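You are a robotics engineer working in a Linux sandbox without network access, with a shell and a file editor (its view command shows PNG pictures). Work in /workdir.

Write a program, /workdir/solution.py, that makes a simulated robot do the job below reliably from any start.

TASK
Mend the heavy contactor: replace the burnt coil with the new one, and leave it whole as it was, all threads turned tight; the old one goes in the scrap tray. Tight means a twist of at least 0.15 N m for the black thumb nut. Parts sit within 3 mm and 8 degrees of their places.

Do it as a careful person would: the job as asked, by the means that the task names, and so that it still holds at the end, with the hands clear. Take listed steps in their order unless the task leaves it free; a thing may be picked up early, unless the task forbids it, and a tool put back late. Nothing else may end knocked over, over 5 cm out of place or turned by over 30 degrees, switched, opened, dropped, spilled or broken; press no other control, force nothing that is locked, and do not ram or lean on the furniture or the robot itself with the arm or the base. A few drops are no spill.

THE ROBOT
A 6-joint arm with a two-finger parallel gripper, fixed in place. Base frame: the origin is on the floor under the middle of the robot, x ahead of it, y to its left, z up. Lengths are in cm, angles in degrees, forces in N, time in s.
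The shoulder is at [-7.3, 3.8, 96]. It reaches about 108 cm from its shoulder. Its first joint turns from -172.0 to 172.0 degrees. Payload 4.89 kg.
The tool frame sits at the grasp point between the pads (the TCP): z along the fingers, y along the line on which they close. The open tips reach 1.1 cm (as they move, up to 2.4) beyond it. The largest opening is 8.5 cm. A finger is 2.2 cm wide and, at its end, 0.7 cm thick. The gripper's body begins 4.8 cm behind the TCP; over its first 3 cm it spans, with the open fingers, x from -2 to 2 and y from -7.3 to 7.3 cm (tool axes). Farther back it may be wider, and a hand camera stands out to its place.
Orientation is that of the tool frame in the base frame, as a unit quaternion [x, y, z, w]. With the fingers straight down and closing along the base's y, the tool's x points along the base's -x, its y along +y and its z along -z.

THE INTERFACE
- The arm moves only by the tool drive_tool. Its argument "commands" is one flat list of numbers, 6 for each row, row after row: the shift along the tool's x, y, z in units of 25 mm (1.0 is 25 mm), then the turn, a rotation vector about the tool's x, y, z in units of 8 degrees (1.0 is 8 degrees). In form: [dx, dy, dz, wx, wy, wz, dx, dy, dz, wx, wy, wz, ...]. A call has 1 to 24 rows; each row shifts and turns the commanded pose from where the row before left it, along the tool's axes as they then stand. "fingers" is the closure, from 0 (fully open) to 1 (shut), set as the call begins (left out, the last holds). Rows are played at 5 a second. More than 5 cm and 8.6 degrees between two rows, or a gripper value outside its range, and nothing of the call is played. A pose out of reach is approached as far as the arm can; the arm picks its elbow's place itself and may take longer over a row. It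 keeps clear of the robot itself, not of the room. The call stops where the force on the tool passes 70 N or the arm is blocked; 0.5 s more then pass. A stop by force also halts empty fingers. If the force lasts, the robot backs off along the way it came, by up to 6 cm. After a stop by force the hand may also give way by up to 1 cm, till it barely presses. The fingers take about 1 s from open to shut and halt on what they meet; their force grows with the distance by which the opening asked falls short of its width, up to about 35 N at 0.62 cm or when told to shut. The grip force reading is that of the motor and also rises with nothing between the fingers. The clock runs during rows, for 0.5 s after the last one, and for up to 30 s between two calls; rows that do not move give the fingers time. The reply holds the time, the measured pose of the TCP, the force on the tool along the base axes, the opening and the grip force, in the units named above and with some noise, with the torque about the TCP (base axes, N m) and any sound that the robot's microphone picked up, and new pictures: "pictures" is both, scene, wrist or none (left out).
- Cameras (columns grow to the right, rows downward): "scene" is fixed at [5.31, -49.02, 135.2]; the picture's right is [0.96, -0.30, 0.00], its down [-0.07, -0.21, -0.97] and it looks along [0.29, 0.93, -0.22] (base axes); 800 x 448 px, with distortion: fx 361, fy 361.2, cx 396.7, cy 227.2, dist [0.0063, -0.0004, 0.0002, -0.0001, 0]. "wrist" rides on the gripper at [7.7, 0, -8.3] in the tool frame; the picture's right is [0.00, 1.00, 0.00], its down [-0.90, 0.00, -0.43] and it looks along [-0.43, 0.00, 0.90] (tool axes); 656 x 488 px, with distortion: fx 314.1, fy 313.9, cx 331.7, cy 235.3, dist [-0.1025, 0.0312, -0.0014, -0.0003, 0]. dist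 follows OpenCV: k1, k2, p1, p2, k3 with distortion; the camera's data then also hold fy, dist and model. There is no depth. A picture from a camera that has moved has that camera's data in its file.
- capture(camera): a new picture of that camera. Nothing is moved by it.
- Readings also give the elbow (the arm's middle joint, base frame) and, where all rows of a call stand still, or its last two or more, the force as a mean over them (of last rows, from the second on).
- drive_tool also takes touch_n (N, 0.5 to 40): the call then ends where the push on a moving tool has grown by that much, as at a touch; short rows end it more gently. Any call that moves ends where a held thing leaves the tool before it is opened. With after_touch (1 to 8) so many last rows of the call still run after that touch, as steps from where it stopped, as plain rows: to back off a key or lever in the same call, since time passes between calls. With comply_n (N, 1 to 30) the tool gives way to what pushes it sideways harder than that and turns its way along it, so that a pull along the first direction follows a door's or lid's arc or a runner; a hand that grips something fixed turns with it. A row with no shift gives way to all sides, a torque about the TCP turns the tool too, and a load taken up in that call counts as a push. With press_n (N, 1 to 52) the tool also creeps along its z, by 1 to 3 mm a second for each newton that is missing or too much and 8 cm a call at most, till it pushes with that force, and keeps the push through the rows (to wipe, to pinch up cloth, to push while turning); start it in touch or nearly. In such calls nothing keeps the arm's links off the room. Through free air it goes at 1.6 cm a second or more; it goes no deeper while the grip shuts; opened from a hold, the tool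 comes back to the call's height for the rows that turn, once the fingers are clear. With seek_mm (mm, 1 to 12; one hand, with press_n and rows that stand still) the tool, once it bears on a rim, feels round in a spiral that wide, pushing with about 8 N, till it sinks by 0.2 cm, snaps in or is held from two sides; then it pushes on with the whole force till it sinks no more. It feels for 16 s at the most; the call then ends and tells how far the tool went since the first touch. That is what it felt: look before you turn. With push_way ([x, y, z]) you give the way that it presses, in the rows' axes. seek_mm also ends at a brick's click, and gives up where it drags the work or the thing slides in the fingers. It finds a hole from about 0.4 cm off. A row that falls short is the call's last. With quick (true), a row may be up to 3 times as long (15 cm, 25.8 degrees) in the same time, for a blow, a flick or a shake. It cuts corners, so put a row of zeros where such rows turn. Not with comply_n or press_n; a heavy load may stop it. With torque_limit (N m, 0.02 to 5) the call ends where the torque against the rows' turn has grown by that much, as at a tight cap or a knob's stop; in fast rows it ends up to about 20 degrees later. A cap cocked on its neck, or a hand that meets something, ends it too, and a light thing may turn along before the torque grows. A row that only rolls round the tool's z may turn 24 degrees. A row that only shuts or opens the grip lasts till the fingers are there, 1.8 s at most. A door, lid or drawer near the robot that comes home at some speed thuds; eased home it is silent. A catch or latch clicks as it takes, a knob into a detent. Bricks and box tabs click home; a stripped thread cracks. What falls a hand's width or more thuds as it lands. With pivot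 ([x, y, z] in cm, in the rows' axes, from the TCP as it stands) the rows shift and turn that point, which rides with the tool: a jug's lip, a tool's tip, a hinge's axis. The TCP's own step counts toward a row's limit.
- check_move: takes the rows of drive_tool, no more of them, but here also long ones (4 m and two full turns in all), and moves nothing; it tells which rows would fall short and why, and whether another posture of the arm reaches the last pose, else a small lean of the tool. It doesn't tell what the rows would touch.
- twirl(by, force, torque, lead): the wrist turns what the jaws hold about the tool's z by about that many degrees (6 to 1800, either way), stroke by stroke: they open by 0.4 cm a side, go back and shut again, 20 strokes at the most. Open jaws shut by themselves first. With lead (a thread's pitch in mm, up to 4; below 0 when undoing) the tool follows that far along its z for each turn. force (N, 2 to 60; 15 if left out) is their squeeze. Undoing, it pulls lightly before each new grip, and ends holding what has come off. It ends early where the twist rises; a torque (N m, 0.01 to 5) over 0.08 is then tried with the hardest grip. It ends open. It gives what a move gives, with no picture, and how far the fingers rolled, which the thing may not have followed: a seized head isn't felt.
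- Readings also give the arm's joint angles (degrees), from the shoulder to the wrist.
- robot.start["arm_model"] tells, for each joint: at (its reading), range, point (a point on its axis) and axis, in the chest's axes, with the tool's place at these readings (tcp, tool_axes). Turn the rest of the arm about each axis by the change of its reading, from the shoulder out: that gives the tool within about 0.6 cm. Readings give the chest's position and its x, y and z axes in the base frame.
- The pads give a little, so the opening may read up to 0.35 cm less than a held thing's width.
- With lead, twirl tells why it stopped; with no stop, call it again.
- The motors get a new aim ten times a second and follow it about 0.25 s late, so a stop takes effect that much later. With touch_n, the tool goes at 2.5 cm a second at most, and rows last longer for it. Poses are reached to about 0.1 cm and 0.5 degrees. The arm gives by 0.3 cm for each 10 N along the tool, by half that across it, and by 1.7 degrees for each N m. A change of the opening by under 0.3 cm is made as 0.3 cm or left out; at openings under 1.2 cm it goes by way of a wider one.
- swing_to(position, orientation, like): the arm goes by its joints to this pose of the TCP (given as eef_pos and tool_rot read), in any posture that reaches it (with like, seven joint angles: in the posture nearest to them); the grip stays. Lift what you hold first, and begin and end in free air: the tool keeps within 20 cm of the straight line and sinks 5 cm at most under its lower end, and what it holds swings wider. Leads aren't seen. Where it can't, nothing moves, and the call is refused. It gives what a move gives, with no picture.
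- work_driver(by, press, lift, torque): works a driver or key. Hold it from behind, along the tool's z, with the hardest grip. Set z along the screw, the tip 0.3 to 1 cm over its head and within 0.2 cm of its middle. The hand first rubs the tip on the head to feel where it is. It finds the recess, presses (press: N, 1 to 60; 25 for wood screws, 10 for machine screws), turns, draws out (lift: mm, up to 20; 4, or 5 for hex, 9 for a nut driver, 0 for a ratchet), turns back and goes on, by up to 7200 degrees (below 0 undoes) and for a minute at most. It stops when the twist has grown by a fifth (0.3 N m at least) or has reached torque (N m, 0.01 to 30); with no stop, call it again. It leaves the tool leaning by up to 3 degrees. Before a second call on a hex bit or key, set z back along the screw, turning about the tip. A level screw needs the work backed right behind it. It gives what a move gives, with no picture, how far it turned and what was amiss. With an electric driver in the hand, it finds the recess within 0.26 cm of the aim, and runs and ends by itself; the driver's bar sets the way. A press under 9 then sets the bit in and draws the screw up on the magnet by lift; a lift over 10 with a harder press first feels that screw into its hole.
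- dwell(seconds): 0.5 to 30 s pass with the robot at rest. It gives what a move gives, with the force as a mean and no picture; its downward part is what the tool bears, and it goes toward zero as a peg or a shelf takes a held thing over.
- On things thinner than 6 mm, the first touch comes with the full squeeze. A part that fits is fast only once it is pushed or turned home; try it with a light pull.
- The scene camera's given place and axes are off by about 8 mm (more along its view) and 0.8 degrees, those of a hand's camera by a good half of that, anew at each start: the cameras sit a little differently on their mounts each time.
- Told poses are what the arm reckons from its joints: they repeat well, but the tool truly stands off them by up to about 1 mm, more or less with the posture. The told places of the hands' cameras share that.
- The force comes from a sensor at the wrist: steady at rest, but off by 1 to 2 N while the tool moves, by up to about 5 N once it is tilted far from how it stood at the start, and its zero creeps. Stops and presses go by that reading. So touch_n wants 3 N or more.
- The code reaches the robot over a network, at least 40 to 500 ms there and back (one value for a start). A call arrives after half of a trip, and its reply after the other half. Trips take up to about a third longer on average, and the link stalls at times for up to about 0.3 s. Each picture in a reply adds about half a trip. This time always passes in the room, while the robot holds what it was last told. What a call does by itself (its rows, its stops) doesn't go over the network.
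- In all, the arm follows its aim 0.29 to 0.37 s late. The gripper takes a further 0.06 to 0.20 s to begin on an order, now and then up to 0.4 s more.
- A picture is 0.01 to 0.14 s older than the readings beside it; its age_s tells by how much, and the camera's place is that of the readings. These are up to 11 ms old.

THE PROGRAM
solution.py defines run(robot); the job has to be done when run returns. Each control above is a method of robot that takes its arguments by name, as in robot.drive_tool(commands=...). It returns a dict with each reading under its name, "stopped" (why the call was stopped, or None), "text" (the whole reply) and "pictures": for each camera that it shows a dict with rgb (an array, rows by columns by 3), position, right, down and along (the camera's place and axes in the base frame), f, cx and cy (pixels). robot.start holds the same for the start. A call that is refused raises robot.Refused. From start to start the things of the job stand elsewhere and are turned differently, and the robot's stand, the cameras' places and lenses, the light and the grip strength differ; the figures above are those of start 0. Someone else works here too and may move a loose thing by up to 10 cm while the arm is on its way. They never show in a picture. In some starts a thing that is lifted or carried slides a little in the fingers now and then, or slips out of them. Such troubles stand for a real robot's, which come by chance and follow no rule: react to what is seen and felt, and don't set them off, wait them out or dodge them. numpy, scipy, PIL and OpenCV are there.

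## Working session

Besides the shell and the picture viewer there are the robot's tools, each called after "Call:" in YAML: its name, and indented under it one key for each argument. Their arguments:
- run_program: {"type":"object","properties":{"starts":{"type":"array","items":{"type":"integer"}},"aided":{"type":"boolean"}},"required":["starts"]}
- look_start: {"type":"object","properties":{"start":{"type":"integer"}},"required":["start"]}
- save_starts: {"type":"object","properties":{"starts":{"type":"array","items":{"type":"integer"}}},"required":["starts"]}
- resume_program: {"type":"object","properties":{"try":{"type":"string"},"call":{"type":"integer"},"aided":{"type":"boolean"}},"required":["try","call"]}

Start 0 reads:
time: 0.0
eef_pos: [8.11, 56.04, 105.13]
tool_rot: [0.0, 1.0, 0.0, 0.0]
wrist_force: [0.0, -0.1, 0.1]
torque: [0.01, 0.0, 0.01]
gripper_width: 8.52
grip_force: 0.0
joint angles: [74.0, 8.4, 0.0, 94.4, 102.9, 90.0, 74.0]
elbow: [7.0, 6.2, 137.99]
chest position: [0.0, -0.01, 96.0]
chest axes: [[1.0, 0.0, 0.0], [0.0, 1.0, 0.0], [0.0, 0.0, 1.0]]
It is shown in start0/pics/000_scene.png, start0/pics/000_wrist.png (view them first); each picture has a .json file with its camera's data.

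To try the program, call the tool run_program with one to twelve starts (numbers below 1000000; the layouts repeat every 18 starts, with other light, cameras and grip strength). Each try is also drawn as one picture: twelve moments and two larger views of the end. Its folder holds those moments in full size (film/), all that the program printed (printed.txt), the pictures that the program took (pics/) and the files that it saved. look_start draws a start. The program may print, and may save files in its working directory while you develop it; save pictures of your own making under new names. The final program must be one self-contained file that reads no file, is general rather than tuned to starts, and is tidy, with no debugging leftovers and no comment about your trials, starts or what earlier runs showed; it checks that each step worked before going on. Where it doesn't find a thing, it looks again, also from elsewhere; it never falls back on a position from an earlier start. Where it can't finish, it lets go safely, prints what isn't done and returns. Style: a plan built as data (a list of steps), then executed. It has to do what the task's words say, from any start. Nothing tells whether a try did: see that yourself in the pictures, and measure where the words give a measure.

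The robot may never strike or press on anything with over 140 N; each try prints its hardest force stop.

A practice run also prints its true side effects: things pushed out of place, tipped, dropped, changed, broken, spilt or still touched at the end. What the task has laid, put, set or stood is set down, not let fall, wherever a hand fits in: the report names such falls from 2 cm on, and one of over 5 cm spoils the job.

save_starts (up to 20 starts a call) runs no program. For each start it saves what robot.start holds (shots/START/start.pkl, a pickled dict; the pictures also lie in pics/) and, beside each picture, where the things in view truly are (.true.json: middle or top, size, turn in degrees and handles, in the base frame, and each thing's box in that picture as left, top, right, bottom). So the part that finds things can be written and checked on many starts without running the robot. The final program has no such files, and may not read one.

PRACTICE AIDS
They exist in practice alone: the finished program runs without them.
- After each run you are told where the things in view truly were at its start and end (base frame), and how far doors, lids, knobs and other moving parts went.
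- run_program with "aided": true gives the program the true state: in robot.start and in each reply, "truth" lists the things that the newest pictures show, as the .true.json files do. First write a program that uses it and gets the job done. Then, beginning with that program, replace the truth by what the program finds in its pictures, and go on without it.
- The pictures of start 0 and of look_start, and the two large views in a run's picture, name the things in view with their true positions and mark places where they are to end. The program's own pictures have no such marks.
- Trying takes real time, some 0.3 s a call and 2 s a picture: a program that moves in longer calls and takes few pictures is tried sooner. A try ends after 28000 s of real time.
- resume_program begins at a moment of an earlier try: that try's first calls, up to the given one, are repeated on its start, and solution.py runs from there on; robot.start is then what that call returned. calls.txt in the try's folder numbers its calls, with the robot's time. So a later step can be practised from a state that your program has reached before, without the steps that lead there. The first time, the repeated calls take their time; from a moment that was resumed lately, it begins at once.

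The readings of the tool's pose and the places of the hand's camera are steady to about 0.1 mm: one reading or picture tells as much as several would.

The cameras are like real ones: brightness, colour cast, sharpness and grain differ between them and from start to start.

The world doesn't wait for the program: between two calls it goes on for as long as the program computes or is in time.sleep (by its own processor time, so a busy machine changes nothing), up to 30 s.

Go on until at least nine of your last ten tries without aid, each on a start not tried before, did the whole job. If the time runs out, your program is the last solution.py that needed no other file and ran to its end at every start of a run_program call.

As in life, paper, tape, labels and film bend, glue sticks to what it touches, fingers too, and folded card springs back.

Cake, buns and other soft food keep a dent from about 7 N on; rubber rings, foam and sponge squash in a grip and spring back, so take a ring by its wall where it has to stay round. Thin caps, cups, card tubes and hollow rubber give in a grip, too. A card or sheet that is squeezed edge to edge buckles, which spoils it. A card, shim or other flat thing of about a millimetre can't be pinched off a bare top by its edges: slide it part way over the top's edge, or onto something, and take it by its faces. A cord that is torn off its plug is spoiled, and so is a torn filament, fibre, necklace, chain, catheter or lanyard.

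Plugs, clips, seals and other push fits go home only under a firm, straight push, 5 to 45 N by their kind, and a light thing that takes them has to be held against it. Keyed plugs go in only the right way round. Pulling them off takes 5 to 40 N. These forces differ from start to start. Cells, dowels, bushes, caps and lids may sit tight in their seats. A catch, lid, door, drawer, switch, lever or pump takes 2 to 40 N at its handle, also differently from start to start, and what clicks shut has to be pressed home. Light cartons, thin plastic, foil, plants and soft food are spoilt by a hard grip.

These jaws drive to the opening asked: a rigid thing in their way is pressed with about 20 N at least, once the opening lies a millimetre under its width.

```bash
cd /workdir; ls -laR . | head -50; cat start0/pics/*.json; nproc; free -g; python3 -c "import cv2, numpy, scipy; print(cv2.__version__, numpy.__version__, scipy.__version__)"; pip list 2>/dev/null
```

```text
.:
total 16
drwxr-xr-x  4 agent agent 4096 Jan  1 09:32 .
drwxr-xr-x 22 root  root  4096 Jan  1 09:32 ..
drwxr-xr-x  2 agent agent 4096 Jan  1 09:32 pics
drwxr-xr-x  3 agent agent 4096 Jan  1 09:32 start0

./pics:
total 8
drwxr-xr-x 2 agent agent 4096 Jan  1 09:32 .
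drwxr-xr-x 4 agent agent 4096 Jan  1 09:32 ..

./start0:
total 12
drwxr-xr-x 3 agent agent 4096 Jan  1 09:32 .
drwxr-xr-x 4 agent agent 4096 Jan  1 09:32 ..
drwxr-xr-x 2 agent agent 4096 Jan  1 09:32 pics

./start0/pics:
total 992
drwxr-xr-x 2 agent agent   4096 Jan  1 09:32 .
drwxr-xr-x 3 agent agent   4096 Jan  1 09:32 ..
-rw-r--r-- 1 agent agent    273 Jan  1  1970 000_scene.json
-rw-r--r-- 1 agent agent 602176 Jan  1  1970 000_scene.png
-rw-r--r-- 1 agent agent    272 Jan  1  1970 000_wrist.json
-rw-r--r-- 1 agent agent 392553 Jan  1  1970 000_wrist.png
{"position": [5.31, -49.02, 135.2], "right": [0.9555, -0.2951, 0.0], "down": [-0.0664, -0.2149, -0.9744], "along": [0.2876, 0.931, -0.2249], "f": 361.0, "cx": 396.7, "cy": 227.2, "fy": 361.2, "dist": [0.0063, -0.0004, 0.0002, -0.0001, 0], "model": "radial", "age_s": 0.112}{"position": [0.36, 55.95, 113.47], "right": [-0.0009, 1.0, 0.0003], "down": [0.9025, 0.0007, 0.4308], "along": [0.4308, 0.0007, -0.9025], "f": 314.1, "cx": 331.7, "cy": 235.3, "fy": 313.9, "dist": [-0.1025, 0.0312, -0.0014, -0.0003, 0], "model": "radial", "age_s": 0.029}2
               total        used        free      shared  buff/cache   available
Mem:               3           0           3           0           0           3
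Swap:              0           0           0
4.12.0 2.3.5 1.16.1
```

View /workdir/start0/pics/000_scene.png

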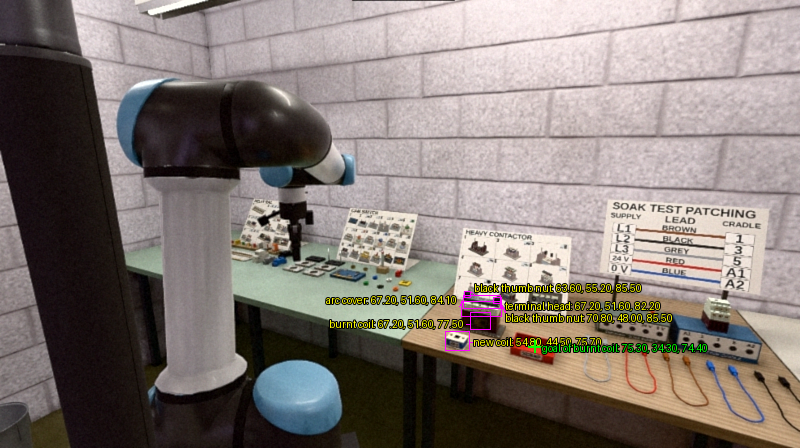

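View /workdir/start0/pics/000_wrist.png

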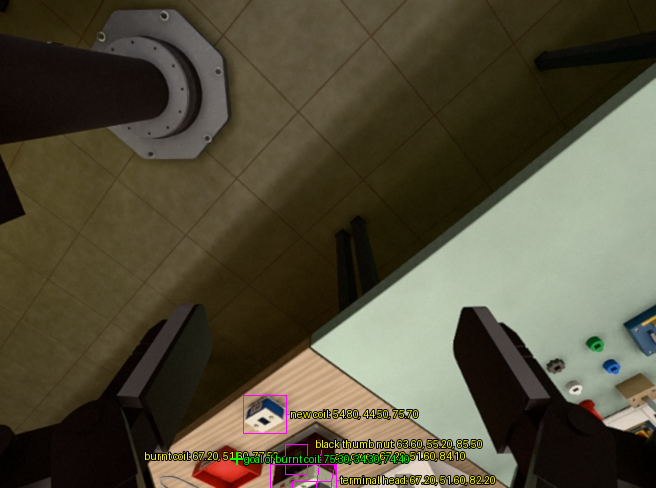

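Call:
save_starts:
  starts: [0,1,2,3,4,5,6,7,8,9,10,11,12,13,14,15,16,17]

```text
shots/0: start.pkl, pics/000_scene.true.json, pics/000_wrist.true.json
shots/1: start.pkl, pics/000_scene.true.json, pics/000_wrist.true.json
shots/2: start.pkl, pics/000_scene.true.json, pics/000_wrist.true.json
shots/3: start.pkl, pics/000_scene.true.json, pics/000_wrist.true.json
shots/4: start.pkl, pics/000_scene.true.json, pics/000_wrist.true.json
shots/5: start.pkl, pics/000_scene.true.json, pics/000_wrist.true.json
shots/6: start.pkl, pics/000_scene.true.json, pics/000_wrist.true.json
shots/7: start.pkl, pics/000_scene.true.json, pics/000_wrist.true.json
shots/8: start.pkl, pics/000_scene.true.json, pics/000_wrist.true.json
shots/9: start.pkl, pics/000_scene.true.json, pics/000_wrist.true.json
shots/10: start.pkl, pics/000_scene.true.json, pics/000_wrist.true.json
shots/11: start.pkl, pics/000_scene.true.json, pics/000_wrist.true.json
shots/12: start.pkl, pics/000_scene.true.json, pics/000_wrist.true.json
shots/13: start.pkl, pics/000_scene.true.json, pics/000_wrist.true.json
shots/14: start.pkl, pics/000_scene.true.json, pics/000_wrist.true.json
shots/15: start.pkl, pics/000_scene.true.json, pics/000_wrist.true.json
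shots/16: start.pkl, pics/000_scene.true.json, pics/000_wrist.true.json
shots/17: start.pkl, pics/000_scene.true.json, pics/000_wrist.true.json
```

```bash
cd /workdir; ls -R shots/0; cat shots/0/pics/*.true.json; python3 -c "
import pickle
s=pickle.load(open('shots/0/start.pkl','rb'))
for k,v in s.items():
    if k=='pictures':
        for c,p in v.items(): print(c,{a:(b if a!='rgb' else b.shape) for a,b in p.items()})
    else: print(k,v)
"
```

```text
shots/0:
pics
start.pkl

shots/0/pics:
000_scene.json
000_scene.png
000_scene.true.json
000_wrist.json
000_wrist.png
000_wrist.true.json
{"time_s": 0.0, "things": [{"name": "new coil", "centre": [54.8, 44.5, 75.7], "size": [5.8, 4.6, 3.5], "yaw": 132.0, "tilt": 0, "foot_top_z": [74.0, 77.5], "box": [445, 331, 469, 350]}, {"name": "terminal head", "centre": [67.2, 51.6, 82.2], "size": [12.0, 5.6, 2.4], "yaw": -45.0, "tilt": 0, "foot_top_z": [81.0, 83.4], "box": [461, 301, 501, 316]}, {"name": "arc cover", "centre": [67.2, 51.6, 84.1], "size": [12.0, 3.0, 1.4], "yaw": -45.0, "tilt": 0, "foot_top_z": [83.4, 84.8], "box": [463, 295, 500, 308]}, {"name": "black thumb nut", "centre": [63.6, 55.2, 85.5], "size": [2.4, 2.4, 1.4], "yaw": -45.0, "tilt": 0, "foot_top_z": [84.8, 86.2], "box": [464, 291, 470, 297]}, {"name": "black thumb nut", "centre": [70.8, 48.0, 85.5], "size": [2.4, 2.4, 1.4], "yaw": -45.0, "tilt": 0, "foot_top_z": [84.8, 86.2], "box": [493, 297, 501, 303]}, {"name": "burnt coil", "centre": [67.2, 51.6, 77.5], "size": [5.8, 4.6, 3.5], "yaw": -45.0, "tilt": 0, "foot_top_z": [75.8, 79.3], "box": [470, 312, 490, 329]}, {"name": "scrap tray", "top": [75.3, 34.3, 74.4], "size": [11.2, 9.2], "yaw": 135.0}]}{"time_s": 0.0, "things": [{"name": "new coil", "centre": [54.8, 44.5, 75.7], "size": [5.8, 4.6, 3.5], "yaw": 132.0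, "tilt": 0, "foot_top_z": [74.0, 77.5], "box": [243, 395, 286, 433]}, {"name": "terminal head", "centre": [67.2, 51.6, 82.2], "size": [12.0, 5.6, 2.4], "yaw": -45.0, "tilt": 0, "foot_top_z": [81.0, 83.4], "box": [270, 464, 336, 496]}, {"name": "arc cover", "centre": [67.2, 51.6, 84.1], "size": [12.0, 3.0, 1.4], "yaw": -45.0, "tilt": 0, "foot_top_z": [83.4, 84.8], "box": [292, 481, 331, 496]}, {"name": "black thumb nut", "centre": [63.6, 55.2, 85.5], "size": [2.4, 2.4, 1.4], "yaw": -45.0, "tilt": 0, "foot_top_z": [84.8, 86.2], "box": [315, 492, 327, 496]}, {"name": "black thumb nut", "centre": [70.8, 48.0, 85.5], "size": [2.4, 2.4, 1.4], "yaw": -45.0, "tilt": 0, "foot_top_z": [84.8, 86.2]}, {"name": "burnt coil", "centre": [67.2, 51.6, 77.5], "size": [5.8, 4.6, 3.5], "yaw": -45.0, "tilt": 0, "foot_top_z": [75.8, 79.3], "box": [285, 444, 307, 474]}, {"name": "scrap tray", "top": [75.3, 34.3, 74.4], "size": [11.2, 9.2], "yaw": 135.0}]}stopped None
text time: 0.0
eef_pos: [8.11, 56.04, 105.13]
tool_rot: [0.0, 1.0, 0.0, 0.0]
wrist_force: [0.0, -0.1, 0.1]
torque: [0.01, 0.0, 0.01]
gripper_width: 8.52
grip_force: 0.0
joint angles: [74.0, 8.4, 0.0, 94.4, 102.9, 90.0, 74.0]
elbow: [7.0, 6.2, 137.99]
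chest position: [0.0, -0.01, 96.0]
chest axes: [[1.0, 0.0, 0.0], [0.0, 1.0, 0.0], [0.0, 0.0, 1.0]]
time 0.0
eef_pos [8.11, 56.04, 105.13]
tool_rot [0.0, 1.0, 0.0, 0.0]
wrist_force [0.0, -0.1, 0.1]
torque [0.01, 0.0, 0.01]
gripper_width 8.52
grip_force 0.0
joint angles [74.0, 8.4, 0.0, 94.4, 102.9, 90.0, 74.0]
elbow [7.0, 6.2, 137.99]
chest position [0.0, -0.01, 96.0]
chest axes [[1.0, 0.0, 0.0], [0.0, 1.0, 0.0], [0.0, 0.0, 1.0]]
scene {'position': array([  5.31, -49.02, 135.2 ]), 'right': array([ 0.9555, -0.2951,  0.    ]), 'down': array([-0.0664, -0.2149, -0.9744]), 'along': array([ 0.2876,  0.931 , -0.2249]), 'f': 361.0, 'cx': 396.7, 'cy': 227.2, 'fy': 361.2, 'dist': array([ 0.0063, -0.0004,  0.0002, -0.0001,  0.    ]), 'model': 'radial', 'age_s': 0.112, 'rgb': (448, 800, 3)}
wrist {'position': array([  0.36,  55.95, 113.47]), 'right': array([-9.e-04,  1.e+00,  3.e-04]), 'down': array([9.025e-01, 7.000e-04, 4.308e-01]), 'along': array([ 4.308e-01,  7.000e-04, -9.025e-01]), 'f': 314.1, 'cx': 331.7, 'cy': 235.3, 'fy': 313.9, 'dist': array([-0.1025,  0.0312, -0.0014, -0.0003,  0.    ]), 'model': 'radial', 'age_s': 0.029, 'rgb': (488, 656, 3)}
arm_model {'at': [74.0, 8.43, 0.0, 94.42, 102.86, 89.99, 74.02], 'range': [[-170.0, 170.0], [-95.0, 112.0], [0.0, 0.0], [2.0, 164.0], [-66.0, 273.0], [-170.0, 170.0], [-175.0, 175.0]], 'point': [[6.0, 0.0, 0.0], [-7.27, 3.8, 0.0], [-7.27, 3.8, 0.0], [7.04, 6.18, 42.04], [17.58, 42.92, 33.32], [5.37, 46.42, 33.32], [8.12, 56.03, 23.32]], 'axis': [[0.0, 0.0, 1.0], [-0.9613, 0.2756, 0.0], [0.0, 0.0, 0.0], [-0.9613, 0.2756, 0.0], [0.9613, -0.2756, 0.0], [-0.2756, -0.9613, -0.0001], [-0.0002, 0.0002, -1.0]], 'slides': [False, False, False, False, False, False, False], 'tcp': [8.12, 56.04, 9.12], 'tool_axes': [[-1.0, 0.0003, 0.0002], [0.0003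, 1.0, 0.0002], [-0.0002, 0.0002, -1.0]]}
```

```bash
cd /workdir; python3 -c "
import pickle,json,numpy as np,cv2
ims=[]
for i in range(18):
    s=pickle.load(open(f'shots/{i}/start.pkl','rb'))
    t=json.load(open(f'shots/{i}/pics/000_scene.true.json'))
    print(i,s['eef_pos'],s['tool_rot'],s['joint angles'],s['chest position'],s['scene']['position'] if 'scene' in s else '', s['scene']['along'], s['scene']['f'],s['wrist']['f'],s['wrist']['rgb'].shape,s['scene']['rgb'].shape)
    for th in t['things']: print('    ',{k:v for k,v in th.items() if k!='tilt'})
    ims.append(cv2.resize(s['scene']['rgb'],(800,448))[:,:,::-1])
for k in range(3):
    cv2.imwrite(f'm{k}.png',np.vstack([np.hstack(ims[k*6+j*2:k*6+j*2+2]) for j in range(3)]))
"
```

```text
Traceback (most recent call last):
  File "<string>", line 7, in <module>
    print(i,s['eef_pos'],s['tool_rot'],s['joint angles'],s['chest position'],s['scene']['position'] if 'scene' in s else '', s['scene']['along'], s['scene']['f'],s['wrist']['f'],s['wrist']['rgb'].shape,s['scene']['rgb'].shape)
                                                                                                                             ~^^^^^^^^^
KeyError: 'scene'
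```

```bash
cd /workdir; python3 -c "
import pickle,json,numpy as np,cv2
ims=[]
for i in range(18):
    s=pickle.load(open(f'shots/{i}/start.pkl','rb'))
    t=json.load(open(f'shots/{i}/pics/000_scene.true.json'))
    p=s['pictures']
    print(i,s['eef_pos'],s['tool_rot'],s['joint angles'],s['chest position'],p['scene']['position'], p['scene']['along'], p['scene']['f'],p['wrist']['f'],p['wrist']['rgb'].shape,p['scene']['rgb'].shape)
    for th in t['things']: print('    ',th['name'],th.get('centre',th.get('top')),th['size'],th['yaw'])
    ims.append(cv2.resize(p['scene']['rgb'],(800,448))[:,:,::-1])
for k in range(3):
    cv2.imwrite(f'm{k}.png',np.vstack([np.hstack(ims[k*6+j*2:k*6+j*2+2]) for j in range(3)]))
"
```

```text
0 [8.11, 56.04, 105.13] [0.0, 1.0, 0.0, 0.0] [74.0, 8.4, 0.0, 94.4, 102.9, 90.0, 74.0] [0.0, -0.01, 96.0] [  5.31 -49.02 135.2 ] [ 0.2876  0.931  -0.2249] 361.0 314.1 (488, 656, 3) (448, 800, 3)
     new coil [54.8, 44.5, 75.7] [5.8, 4.6, 3.5] 132.0
     terminal head [67.2, 51.6, 82.2] [12.0, 5.6, 2.4] -45.0
     arc cover [67.2, 51.6, 84.1] [12.0, 3.0, 1.4] -45.0
     black thumb nut [63.6, 55.2, 85.5] [2.4, 2.4, 1.4] -45.0
     black thumb nut [70.8, 48.0, 85.5] [2.4, 2.4, 1.4] -45.0
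     burnt coil [67.2, 51.6, 77.5] [5.8, 4.6, 3.5] -45.0
     scrap tray [75.3, 34.3, 74.4] [11.2, 9.2] 135.0
1 [38.78, -21.93, 108.16] [0.0, 1.0, 0.001, 0.0] [-53.7, -16.2, 0.0, 112.7, 96.4, 89.9, -53.7] [0.02, 0.0, 96.01] [  4.81  63.98 135.28] [-0.1877 -0.971  -0.1478] 325.2 314.1 (488, 656, 3) (448, 800, 3)
     return spring [74.2, -44.5, 79.7] [1.5, 1.5, 2.2] -135.0
     return spring [71.4, -47.4, 79.7] [1.5, 1.5, 2.2] -135.0
     magnet carrier [72.8, -46.0, 80.8] [8.0, 4.0, 2.8] -135.0
     terminal head [72.8, -46.0, 82.2] [12.0, 5.6, 2.4] -135.0
     arc cover [72.8, -46.0, 84.1] [12.0, 3.0, 1.4] -135.0
     black thumb nut [76.4, -42.4, 85.5] [2.4, 2.4, 1.4] -135.0
     black thumb nut [69.2, -49.6, 85.5] [2.4, 2.4, 1.4] -135.0
     burnt coil [72.8, -46.0, 77.5] [5.8, 4.6, 3.5] -135.0
     scrap tray [55.5, -54.1, 74.4] [11.2, 9.2] 45.0
2 [57.45, 28.33, 108.89] [0.0, 1.0, 0.0, 0.0] [15.7, 11.2, 0.0, 85.6, 96.8, 90.0, 15.6] [-0.01, 0.01, 95.98] [  5.88 -49.67 134.96] [ 0.8384  0.3116 -0.4473] 327.4 314.1 (488, 656, 3) (448, 800, 3)
     new coil [82.9, 8.1, 75.7] [5.8, 4.6, 3.5] -170.0
     terminal head [74.0, 19.0, 82.2] [12.0, 5.6, 2.4] -90.0
     arc cover [74.0, 19.0, 84.1] [12.0, 3.0, 1.4] -90.0
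     black thumb nut [74.0, 24.1, 85.5] [2.4, 2.4, 1.4] -90.0
     black thumb nut [74.0, 13.9, 85.5] [2.4, 2.4, 1.4] -90.0
     burnt coil [74.0, 19.0, 77.5] [5.8, 4.6, 3.5] -90.0
     scrap tray [67.5, 1.0, 74.4] [11.2, 9.2] 90.0
     scrap tray [67.5, 1.0, 75.3] [12.0, 10.0, 2.6] -90.0
3 [32.23, 48.76, 105.57] [0.0, 1.0, 0.0, 0.0] [47.7, 7.3, 0.0, 95.0, 102.3, 90.0, 47.7] [-0.01, -0.0, 96.01] [  5.89 -64.44 135.37] [ 0.8434  0.5335 -0.0641] 305.8 314.1 (488, 656, 3) (448, 800, 3)
     new coil [87.9, 31.5, 75.7] [5.8, 4.6, 3.5] 24.0
     terminal head [74.2, 30.4, 82.2] [12.0, 5.6, 2.4] -45.0
     arc cover [74.2, 30.4, 84.1] [12.0, 3.0, 1.4] -45.0
     black thumb nut [70.6, 34.0, 85.5] [2.4, 2.4, 1.4] -45.0
     black thumb nut [77.9, 26.8, 85.5] [2.4, 2.4, 1.4] -45.0
     burnt coil [74.2, 30.4, 77.5] [5.8, 4.6, 3.5] -45.0
     scrap tray [82.4, 13.1, 74.4] [11.2, 9.2] 135.0
     switch cam [56.4, 70.6, 74.6] [2.4, 3.0, 1.2] -45.0
4 [57.91, 25.89, 108.34] [0.0, 1.0, 0.0, 0.0] [13.1, 10.3, 0.0, 87.5, 97.7, 90.0, 13.2] [0.0, -0.0, 96.0] [  5.85 -64.54 151.04] [ 0.8136  0.445  -0.3741] 355.9 314.1 (488, 656, 3) (448, 800, 3)
     new coil [82.7, 45.7, 75.7] [5.8, 4.6, 3.5] 122.0
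     terminal head [67.2, 44.5, 82.2] [12.0, 5.6, 2.4] -45.0
     arc cover [67.2, 44.5, 84.1] [12.0, 3.0, 1.4] -45.0
     black thumb nut [63.6, 48.2, 85.5] [2.4, 2.4, 1.4] -45.0
     black thumb nut [70.8, 40.9, 85.5] [2.4, 2.4, 1.4] -45.0
     burnt coil [67.2, 44.5, 77.5] [5.8, 4.6, 3.5] -45.0
     scrap tray [75.3, 27.2, 74.4] [11.2, 9.2] 135.0
     scrap tray [75.3, 27.2, 75.3] [12.0, 10.0, 2.6] -45.0
5 [53.37, -2.95, 111.94] [0.0, 1.0, 0.0, 0.0] [-20.0, -4.9, 0.0, 98.1, 93.2, 90.0, -20.0] [0.02, 0.02, 96.0] [ 22.5  -49.22 134.7 ] [ 0.422   0.6595 -0.622 ] 282.8 314.1 (488, 656, 3) (448, 800, 3)
     new coil [81.0, 39.0, 75.7] [5.8, 4.6, 3.5] -109.0
     return spring [65.8, 46.0, 79.7] [1.5, 1.5, 2.2] -45.0
     return spring [68.6, 43.1, 79.7] [1.5, 1.5, 2.2] -45.0
     terminal head [67.2, 44.5, 82.2] [12.0, 5.6, 2.4] -45.0
     arc cover [67.2, 44.5, 84.1] [12.0, 3.0, 1.4] -45.0
     black thumb nut [63.6, 48.2, 85.5] [2.4, 2.4, 1.4] -45.0
     black thumb nut [70.8, 40.9, 85.5] [2.4, 2.4, 1.4] -45.0
     burnt coil [67.2, 44.5, 77.5] [5.8, 4.6, 3.5] -45.0
     scrap tray [75.3, 27.2, 74.4] [11.2, 9.2] 135.0
6 [1.75, 49.06, 113.37] [-0.001, 1.0, 0.0, 0.0] [79.2, -2.4, 0.0, 93.7, 91.3, 90.0, 79.1] [-0.01, -0.02, 96.01] [ 40.35 -49.28 150.75] [ 0.331   0.6825 -0.6516] 301.3 314.1 (488, 656, 3) (448, 800, 3)
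     new coil [54.0, 71.4, 75.7] [5.8, 4.6, 3.5] 73.0
     terminal head [46.0, 65.8, 82.2] [12.0, 5.6, 2.4] -45.0
     arc cover [46.0, 65.8, 84.1] [12.0, 3.0, 1.4] -45.0
     black thumb nut [42.4, 69.4, 85.5] [2.4, 2.4, 1.4] -45.0
     black thumb nut [49.6, 62.2, 85.5] [2.4, 2.4, 1.4] -45.0
     burnt coil [46.0, 65.8, 77.5] [5.8, 4.6, 3.5] -45.0
     scrap tray [54.1, 48.4, 74.4] [11.2, 9.2] 135.0
7 [55.13, -9.85, 107.88] [0.0, 1.0, 0.0, 0.0] [-26.9, -0.5, 0.0, 99.9, 99.4, 90.0, -26.9] [-0.0, -0.0, 95.99] [  5.79 -49.44 135.04] [ 0.7589  0.5312 -0.3766] 290.8 314.1 (488, 656, 3) (448, 800, 3)
     new coil [73.9, -20.0, 75.7] [5.8, 4.6, 3.5] 52.0
     terminal head [64.0, -11.0, 82.2] [12.0, 5.6, 2.4] -90.0
     arc cover [64.0, -11.0, 84.1] [12.0, 3.0, 1.4] -90.0
     black thumb nut [64.0, -5.9, 85.5] [2.4, 2.4, 1.4] -90.0
     black thumb nut [64.0, -16.1, 85.5] [2.4, 2.4, 1.4] -90.0
     burnt coil [64.0, -11.0, 77.5] [5.8, 4.6, 3.5] -90.0
     scrap tray [57.5, -29.0, 74.4] [11.2, 9.2] 90.0
     scrap tray [57.5, -29.0, 75.3] [12.0, 10.0, 2.6] -90.0
8 [44.62, -33.84, 112.46] [0.0, 1.0, 0.0, 0.001] [-56.3, 0.5, 0.0, 92.2, 92.8, 90.0, -56.3] [0.01, 0.0, 96.01] [  5.34 -49.65 150.5 ] [ 0.3217  0.329  -0.8878] 306.2 314.1 (488, 656, 3) (448, 800, 3)
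     new coil [41.9, -77.9, 75.7] [5.8, 4.6, 3.5] 86.0
     terminal head [44.5, -60.1, 82.2] [12.0, 5.6, 2.4] -135.0
     arc cover [44.5, -60.1, 84.1] [12.0, 3.0, 1.4] -135.0
     black thumb nut [48.2, -56.5, 85.5] [2.4, 2.4, 1.4] -135.0
     black thumb nut [40.9, -63.7, 85.5] [2.4, 2.4, 1.4] -135.0
     burnt coil [44.5, -60.1, 77.5] [5.8, 4.6, 3.5] -135.0
     scrap tray [28.7, -72.7, 74.4] [11.2, 9.2] 134.0
9 [50.28, -18.59, 105.86] [-0.001, 1.0, 0.0, 0.0] [-39.0, -2.9, 0.0, 105.3, 102.3, 90.0, -39.0] [0.0, -0.01, 96.01] [ 22.93  49.76 151.01] [ 0.8868 -0.2306 -0.4005] 311.0 314.1 (488, 656, 3) (448, 800, 3)
     new coil [80.2, -19.1, 75.7] [5.8, 4.6, 3.5] 117.0
     terminal head [69.0, -16.0, 82.2] [12.0, 5.6, 2.4] -90.0
     arc cover [69.0, -16.0, 84.1] [12.0, 3.0, 1.4] -90.0
     black thumb nut [69.0, -10.9, 85.5] [2.4, 2.4, 1.4] -90.0
     black thumb nut [69.0, -21.1, 85.5] [2.4, 2.4, 1.4] -90.0
     burnt coil [69.0, -16.0, 77.5] [5.8, 4.6, 3.5] -90.0
     scrap tray [62.5, -34.0, 74.4] [11.2, 9.2] 90.0
     scrap tray [62.5, -34.0, 75.3] [12.0, 10.0, 2.6] -90.0
10 [20.36, -51.38, 113.48] [0.0, 1.0, -0.001, 0.0] [-88.9, 3.3, 0.0, 87.9, 91.2, 90.0, -89.0] [-0.01, 0.0, 96.01] [  5.86 -65.4  134.79] [ 0.7477 -0.3491 -0.5648] 243.0 314.1 (488, 656, 3) (448, 800, 3)
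     new coil [75.7, -50.0, 75.7] [5.8, 4.6, 3.5] -111.0
     terminal head [58.7, -53.0, 82.2] [12.0, 5.6, 2.4] -135.0
     arc cover [58.7, -53.0, 84.1] [12.0, 3.0, 1.4] -135.0
     black thumb nut [62.3, -49.4, 85.5] [2.4, 2.4, 1.4] -135.0
     black thumb nut [55.1, -56.6, 85.5] [2.4, 2.4, 1.4] -135.0
     burnt coil [58.7, -53.0, 77.5] [5.8, 4.6, 3.5] -135.0
     scrap tray [46.4, -68.6, 74.4] [11.2, 9.2] -46.0
11 [-8.18, 56.9, 113.56] [0.001, 1.0, 0.001, 0.0] [90.8, 10.7, 0.0, 79.3, 90.0, 90.0, 90.8] [0.01, -0.01, 96.01] [ 40.16 -49.02 135.09] [ 0.1514  0.9328 -0.3271] 351.9 314.1 (488, 656, 3) (448, 800, 3)
     new coil [17.9, 54.0, 75.7] [5.8, 4.6, 3.5] -56.0
     terminal head [21.0, 64.0, 82.2] [12.0, 5.6, 2.4] 0.0
     arc cover [21.0, 64.0, 84.1] [12.0, 3.0, 1.4] 0.0
     black thumb nut [15.9, 64.0, 85.5] [2.4, 2.4, 1.4] 0.0
     black thumb nut [26.1, 64.0, 85.5] [2.4, 2.4, 1.4] 0.0
     burnt coil [21.0, 64.0, 77.5] [5.8, 4.6, 3.5] 0.0
     scrap tray [33.8, 74.0, 74.4] [11.2, 9.2] 26.0
12 [-1.51, 56.02, 107.54] [0.0, 1.0, -0.001, 0.0] [83.9, 8.4, 0.0, 90.8, 99.2, 90.0, 83.9] [-0.01, 0.0, 95.99] [ 40.68 -64.23 151.21] [ 0.6491  0.7308 -0.2112] 243.0 314.1 (488, 656, 3) (448, 800, 3)
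     new coil [64.8, 40.4, 75.7] [5.8, 4.6, 3.5] -75.0
     terminal head [38.9, 51.6, 82.2] [12.0, 5.6, 2.4] -45.0
     arc cover [38.9, 51.6, 84.1] [12.0, 3.0, 1.4] -45.0
     black thumb nut [35.3, 55.2, 85.5] [2.4, 2.4, 1.4] -45.0
     black thumb nut [42.5, 48.0, 85.5] [2.4, 2.4, 1.4] -45.0
     burnt coil [38.9, 51.6, 77.5] [5.8, 4.6, 3.5] -45.0
     scrap tray [47.0, 34.3, 74.4] [11.2, 9.2] 135.0
13 [35.2, 53.45, 103.72] [0.0, 1.0, 0.0, 0.0] [48.7, 15.4, 0.0, 87.9, 103.3, 90.0, 48.7] [0.02, -0.01, 96.02] [ 21.67 -49.05 151.13] [-0.3126  0.9063 -0.2845] 338.9 314.1 (488, 656, 3) (448, 800, 3)
     new coil [47.5, 67.9, 75.7] [5.8, 4.6, 3.5] 32.0
     terminal head [31.8, 65.8, 82.2] [12.0, 5.6, 2.4] -45.0
     arc cover [31.8, 65.8, 84.1] [12.0, 3.0, 1.4] -45.0
     black thumb nut [28.2, 69.4, 85.5] [2.4, 2.4, 1.4] -45.0
     black thumb nut [35.4, 62.2, 85.5] [2.4, 2.4, 1.4] -45.0
     burnt coil [31.8, 65.8, 77.5] [5.8, 4.6, 3.5] -45.0
     scrap tray [41.4, 52.8, 74.4] [11.2, 9.2] 180.0
     scrap tray [41.4, 52.8, 75.3] [12.0, 10.0, 2.6] 0.0Traceback (most recent call last):
  File "<string>", line 9, in <module>
    for th in t['things']: print('    ',th['name'],th.get('centre',th.get('top')),th['size'],th['yaw'])
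                                                                                  ~~^^^^^^^^
KeyError: 'size'
```

```bash
cd /workdir; python3 -c "
import pickle,json,numpy as np,cv2
ims=[]
for i in range(18):
    s=pickle.load(open(f'shots/{i}/start.pkl','rb'))
    t=json.load(open(f'shots/{i}/pics/000_scene.true.json'))
    p=s['pictures']
    if i>13:
      print(i,s['eef_pos'],s['tool_rot'],s['joint angles'],s['chest position'],p['scene']['position'], p['scene']['along'], p['scene']['f'],p['wrist']['f'],p['wrist']['rgb'].shape,p['scene']['rgb'].shape)
      for th in t['things']: print('    ',th['name'],th.get('centre',th.get('top')),th.get('size'),th.get('yaw'), '' if 'size' in th else th)
    ims.append(cv2.resize(p['scene']['rgb'],(800,448))[:,:,::-1])
for k in range(3):
    cv2.imwrite(f'm{k}.png',np.vstack([np.hstack(ims[k*6+j*2:k*6+j*2+2]) for j in range(3)]))
"
```

```text
14 [8.82, 62.87, 106.02] [0.0, 1.0, 0.0, 0.0] [75.2, 17.5, 0.0, 81.7, 99.2, 90.0, 75.1] [-0.0, 0.01, 96.0] [  4.88 -49.03 135.07] [-0.1139  0.9281 -0.3544] 272.7 314.1 (488, 656, 3) (448, 800, 3)
     new coil [75.8, 38.6, 75.7] [5.8, 4.6, 3.5] 4.0 
     terminal head [60.1, 51.6, 82.2] [12.0, 5.6, 2.4] -45.0 
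     arc cover [60.1, 51.6, 84.1] [12.0, 3.0, 1.4] -45.0 
     black thumb nut [56.5, 55.2, 85.5] [2.4, 2.4, 1.4] -45.0 
     black thumb nut [63.7, 48.0, 85.5] [2.4, 2.4, 1.4] -45.0 
     burnt coil [60.1, 51.6, 77.5] [5.8, 4.6, 3.5] -45.0 
15 [62.58, -2.48, 113.84] [0.001, 1.0, 0.001, 0.0] [-16.2, 7.9, 0.0, 82.2, 90.1, 89.9, -16.1] [0.01, 0.0, 95.98] [  5.95 -64.96 150.98] [ 0.9012  0.0343 -0.432 ] 310.4 314.1 (488, 656, 3) (448, 800, 3)
     new coil [69.4, -48.4, 75.7] [5.8, 4.6, 3.5] -138.0 
     terminal head [64.0, -31.0, 82.2] [12.0, 5.6, 2.4] -90.0 
     arc cover [64.0, -31.0, 84.1] [12.0, 3.0, 1.4] -90.0 
     black thumb nut [64.0, -25.9, 85.5] [2.4, 2.4, 1.4] -90.0 
     black thumb nut [64.0, -36.1, 85.5] [2.4, 2.4, 1.4] -90.0 
     burnt coil [64.0, -31.0, 77.5] [5.8, 4.6, 3.5] -90.0 
     scrap tray [57.5, -49.0, 74.4] [11.2, 9.2] 90.0 
     switch cam [79.8, 10.0, 74.6] [2.4, 3.0, 1.2] -90.0 
16 [62.89, 12.23, 108.37] [0.001, 1.0, 0.0, 0.0] [-1.2, 10.5, 0.0, 87.1, 97.7, 90.0, -1.1] [-0.0, -0.0, 96.0] [ 21.89 -49.09 134.94] [-0.0977  0.8734 -0.4771] 288.7 314.1 (488, 656, 3) (448, 800, 3)
     new coil [78.2, 12.7, 75.7] [5.8, 4.6, 3.5] 90.0 
     terminal head [67.2, 9.2, 82.2] [12.0, 5.6, 2.4] -45.0 
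     arc cover [67.2, 9.2, 84.1] [12.0, 3.0, 1.4] -45.0 
     black thumb nut [63.6, 12.8, 85.5] [2.4, 2.4, 1.4] -45.0 
     black thumb nut [70.8, 5.6, 85.5] [2.4, 2.4, 1.4] -45.0 
     burnt coil [67.2, 9.2, 77.5] [5.8, 4.6, 3.5] -45.0 
     scrap tray [75.3, -8.1, 74.4] [11.2, 9.2] 135.0 
     contactor leaflet [90.8, 26.7, 87.3] [42.0, 19.3, 26.5] -39.0 
     scrap tray [75.3, -8.1, 75.3] [12.0, 10.0, 2.6] -45.0 
17 [40.98, 17.92, 110.27] [0.001, 1.0, -0.001, 0.0] [7.3, -16.6, 0.0, 109.9, 93.3, 90.1, 7.4] [0.0, -0.0, 96.01] [  5.59 -49.18 135.15] [ 0.5571  0.7856 -0.2692] 311.7 314.1 (488, 656, 3) (448, 800, 3)
     new coil [80.2, -5.8, 75.7] [5.8, 4.6, 3.5] -129.0 
     terminal head [69.0, 14.0, 82.2] [12.0, 5.6, 2.4] -90.0 
     arc cover [69.0, 14.0, 84.1] [12.0, 3.0, 1.4] -90.0 
     black thumb nut [69.0, 19.1, 85.5] [2.4, 2.4, 1.4] -90.0 
     black thumb nut [69.0, 8.9, 85.5] [2.4, 2.4, 1.4] -90.0 
     burnt coil [69.0, 14.0, 77.5] [5.8, 4.6, 3.5] -90.0 
     scrap tray [62.5, -4.0, 74.4] [11.2, 9.2] 90.0 
```

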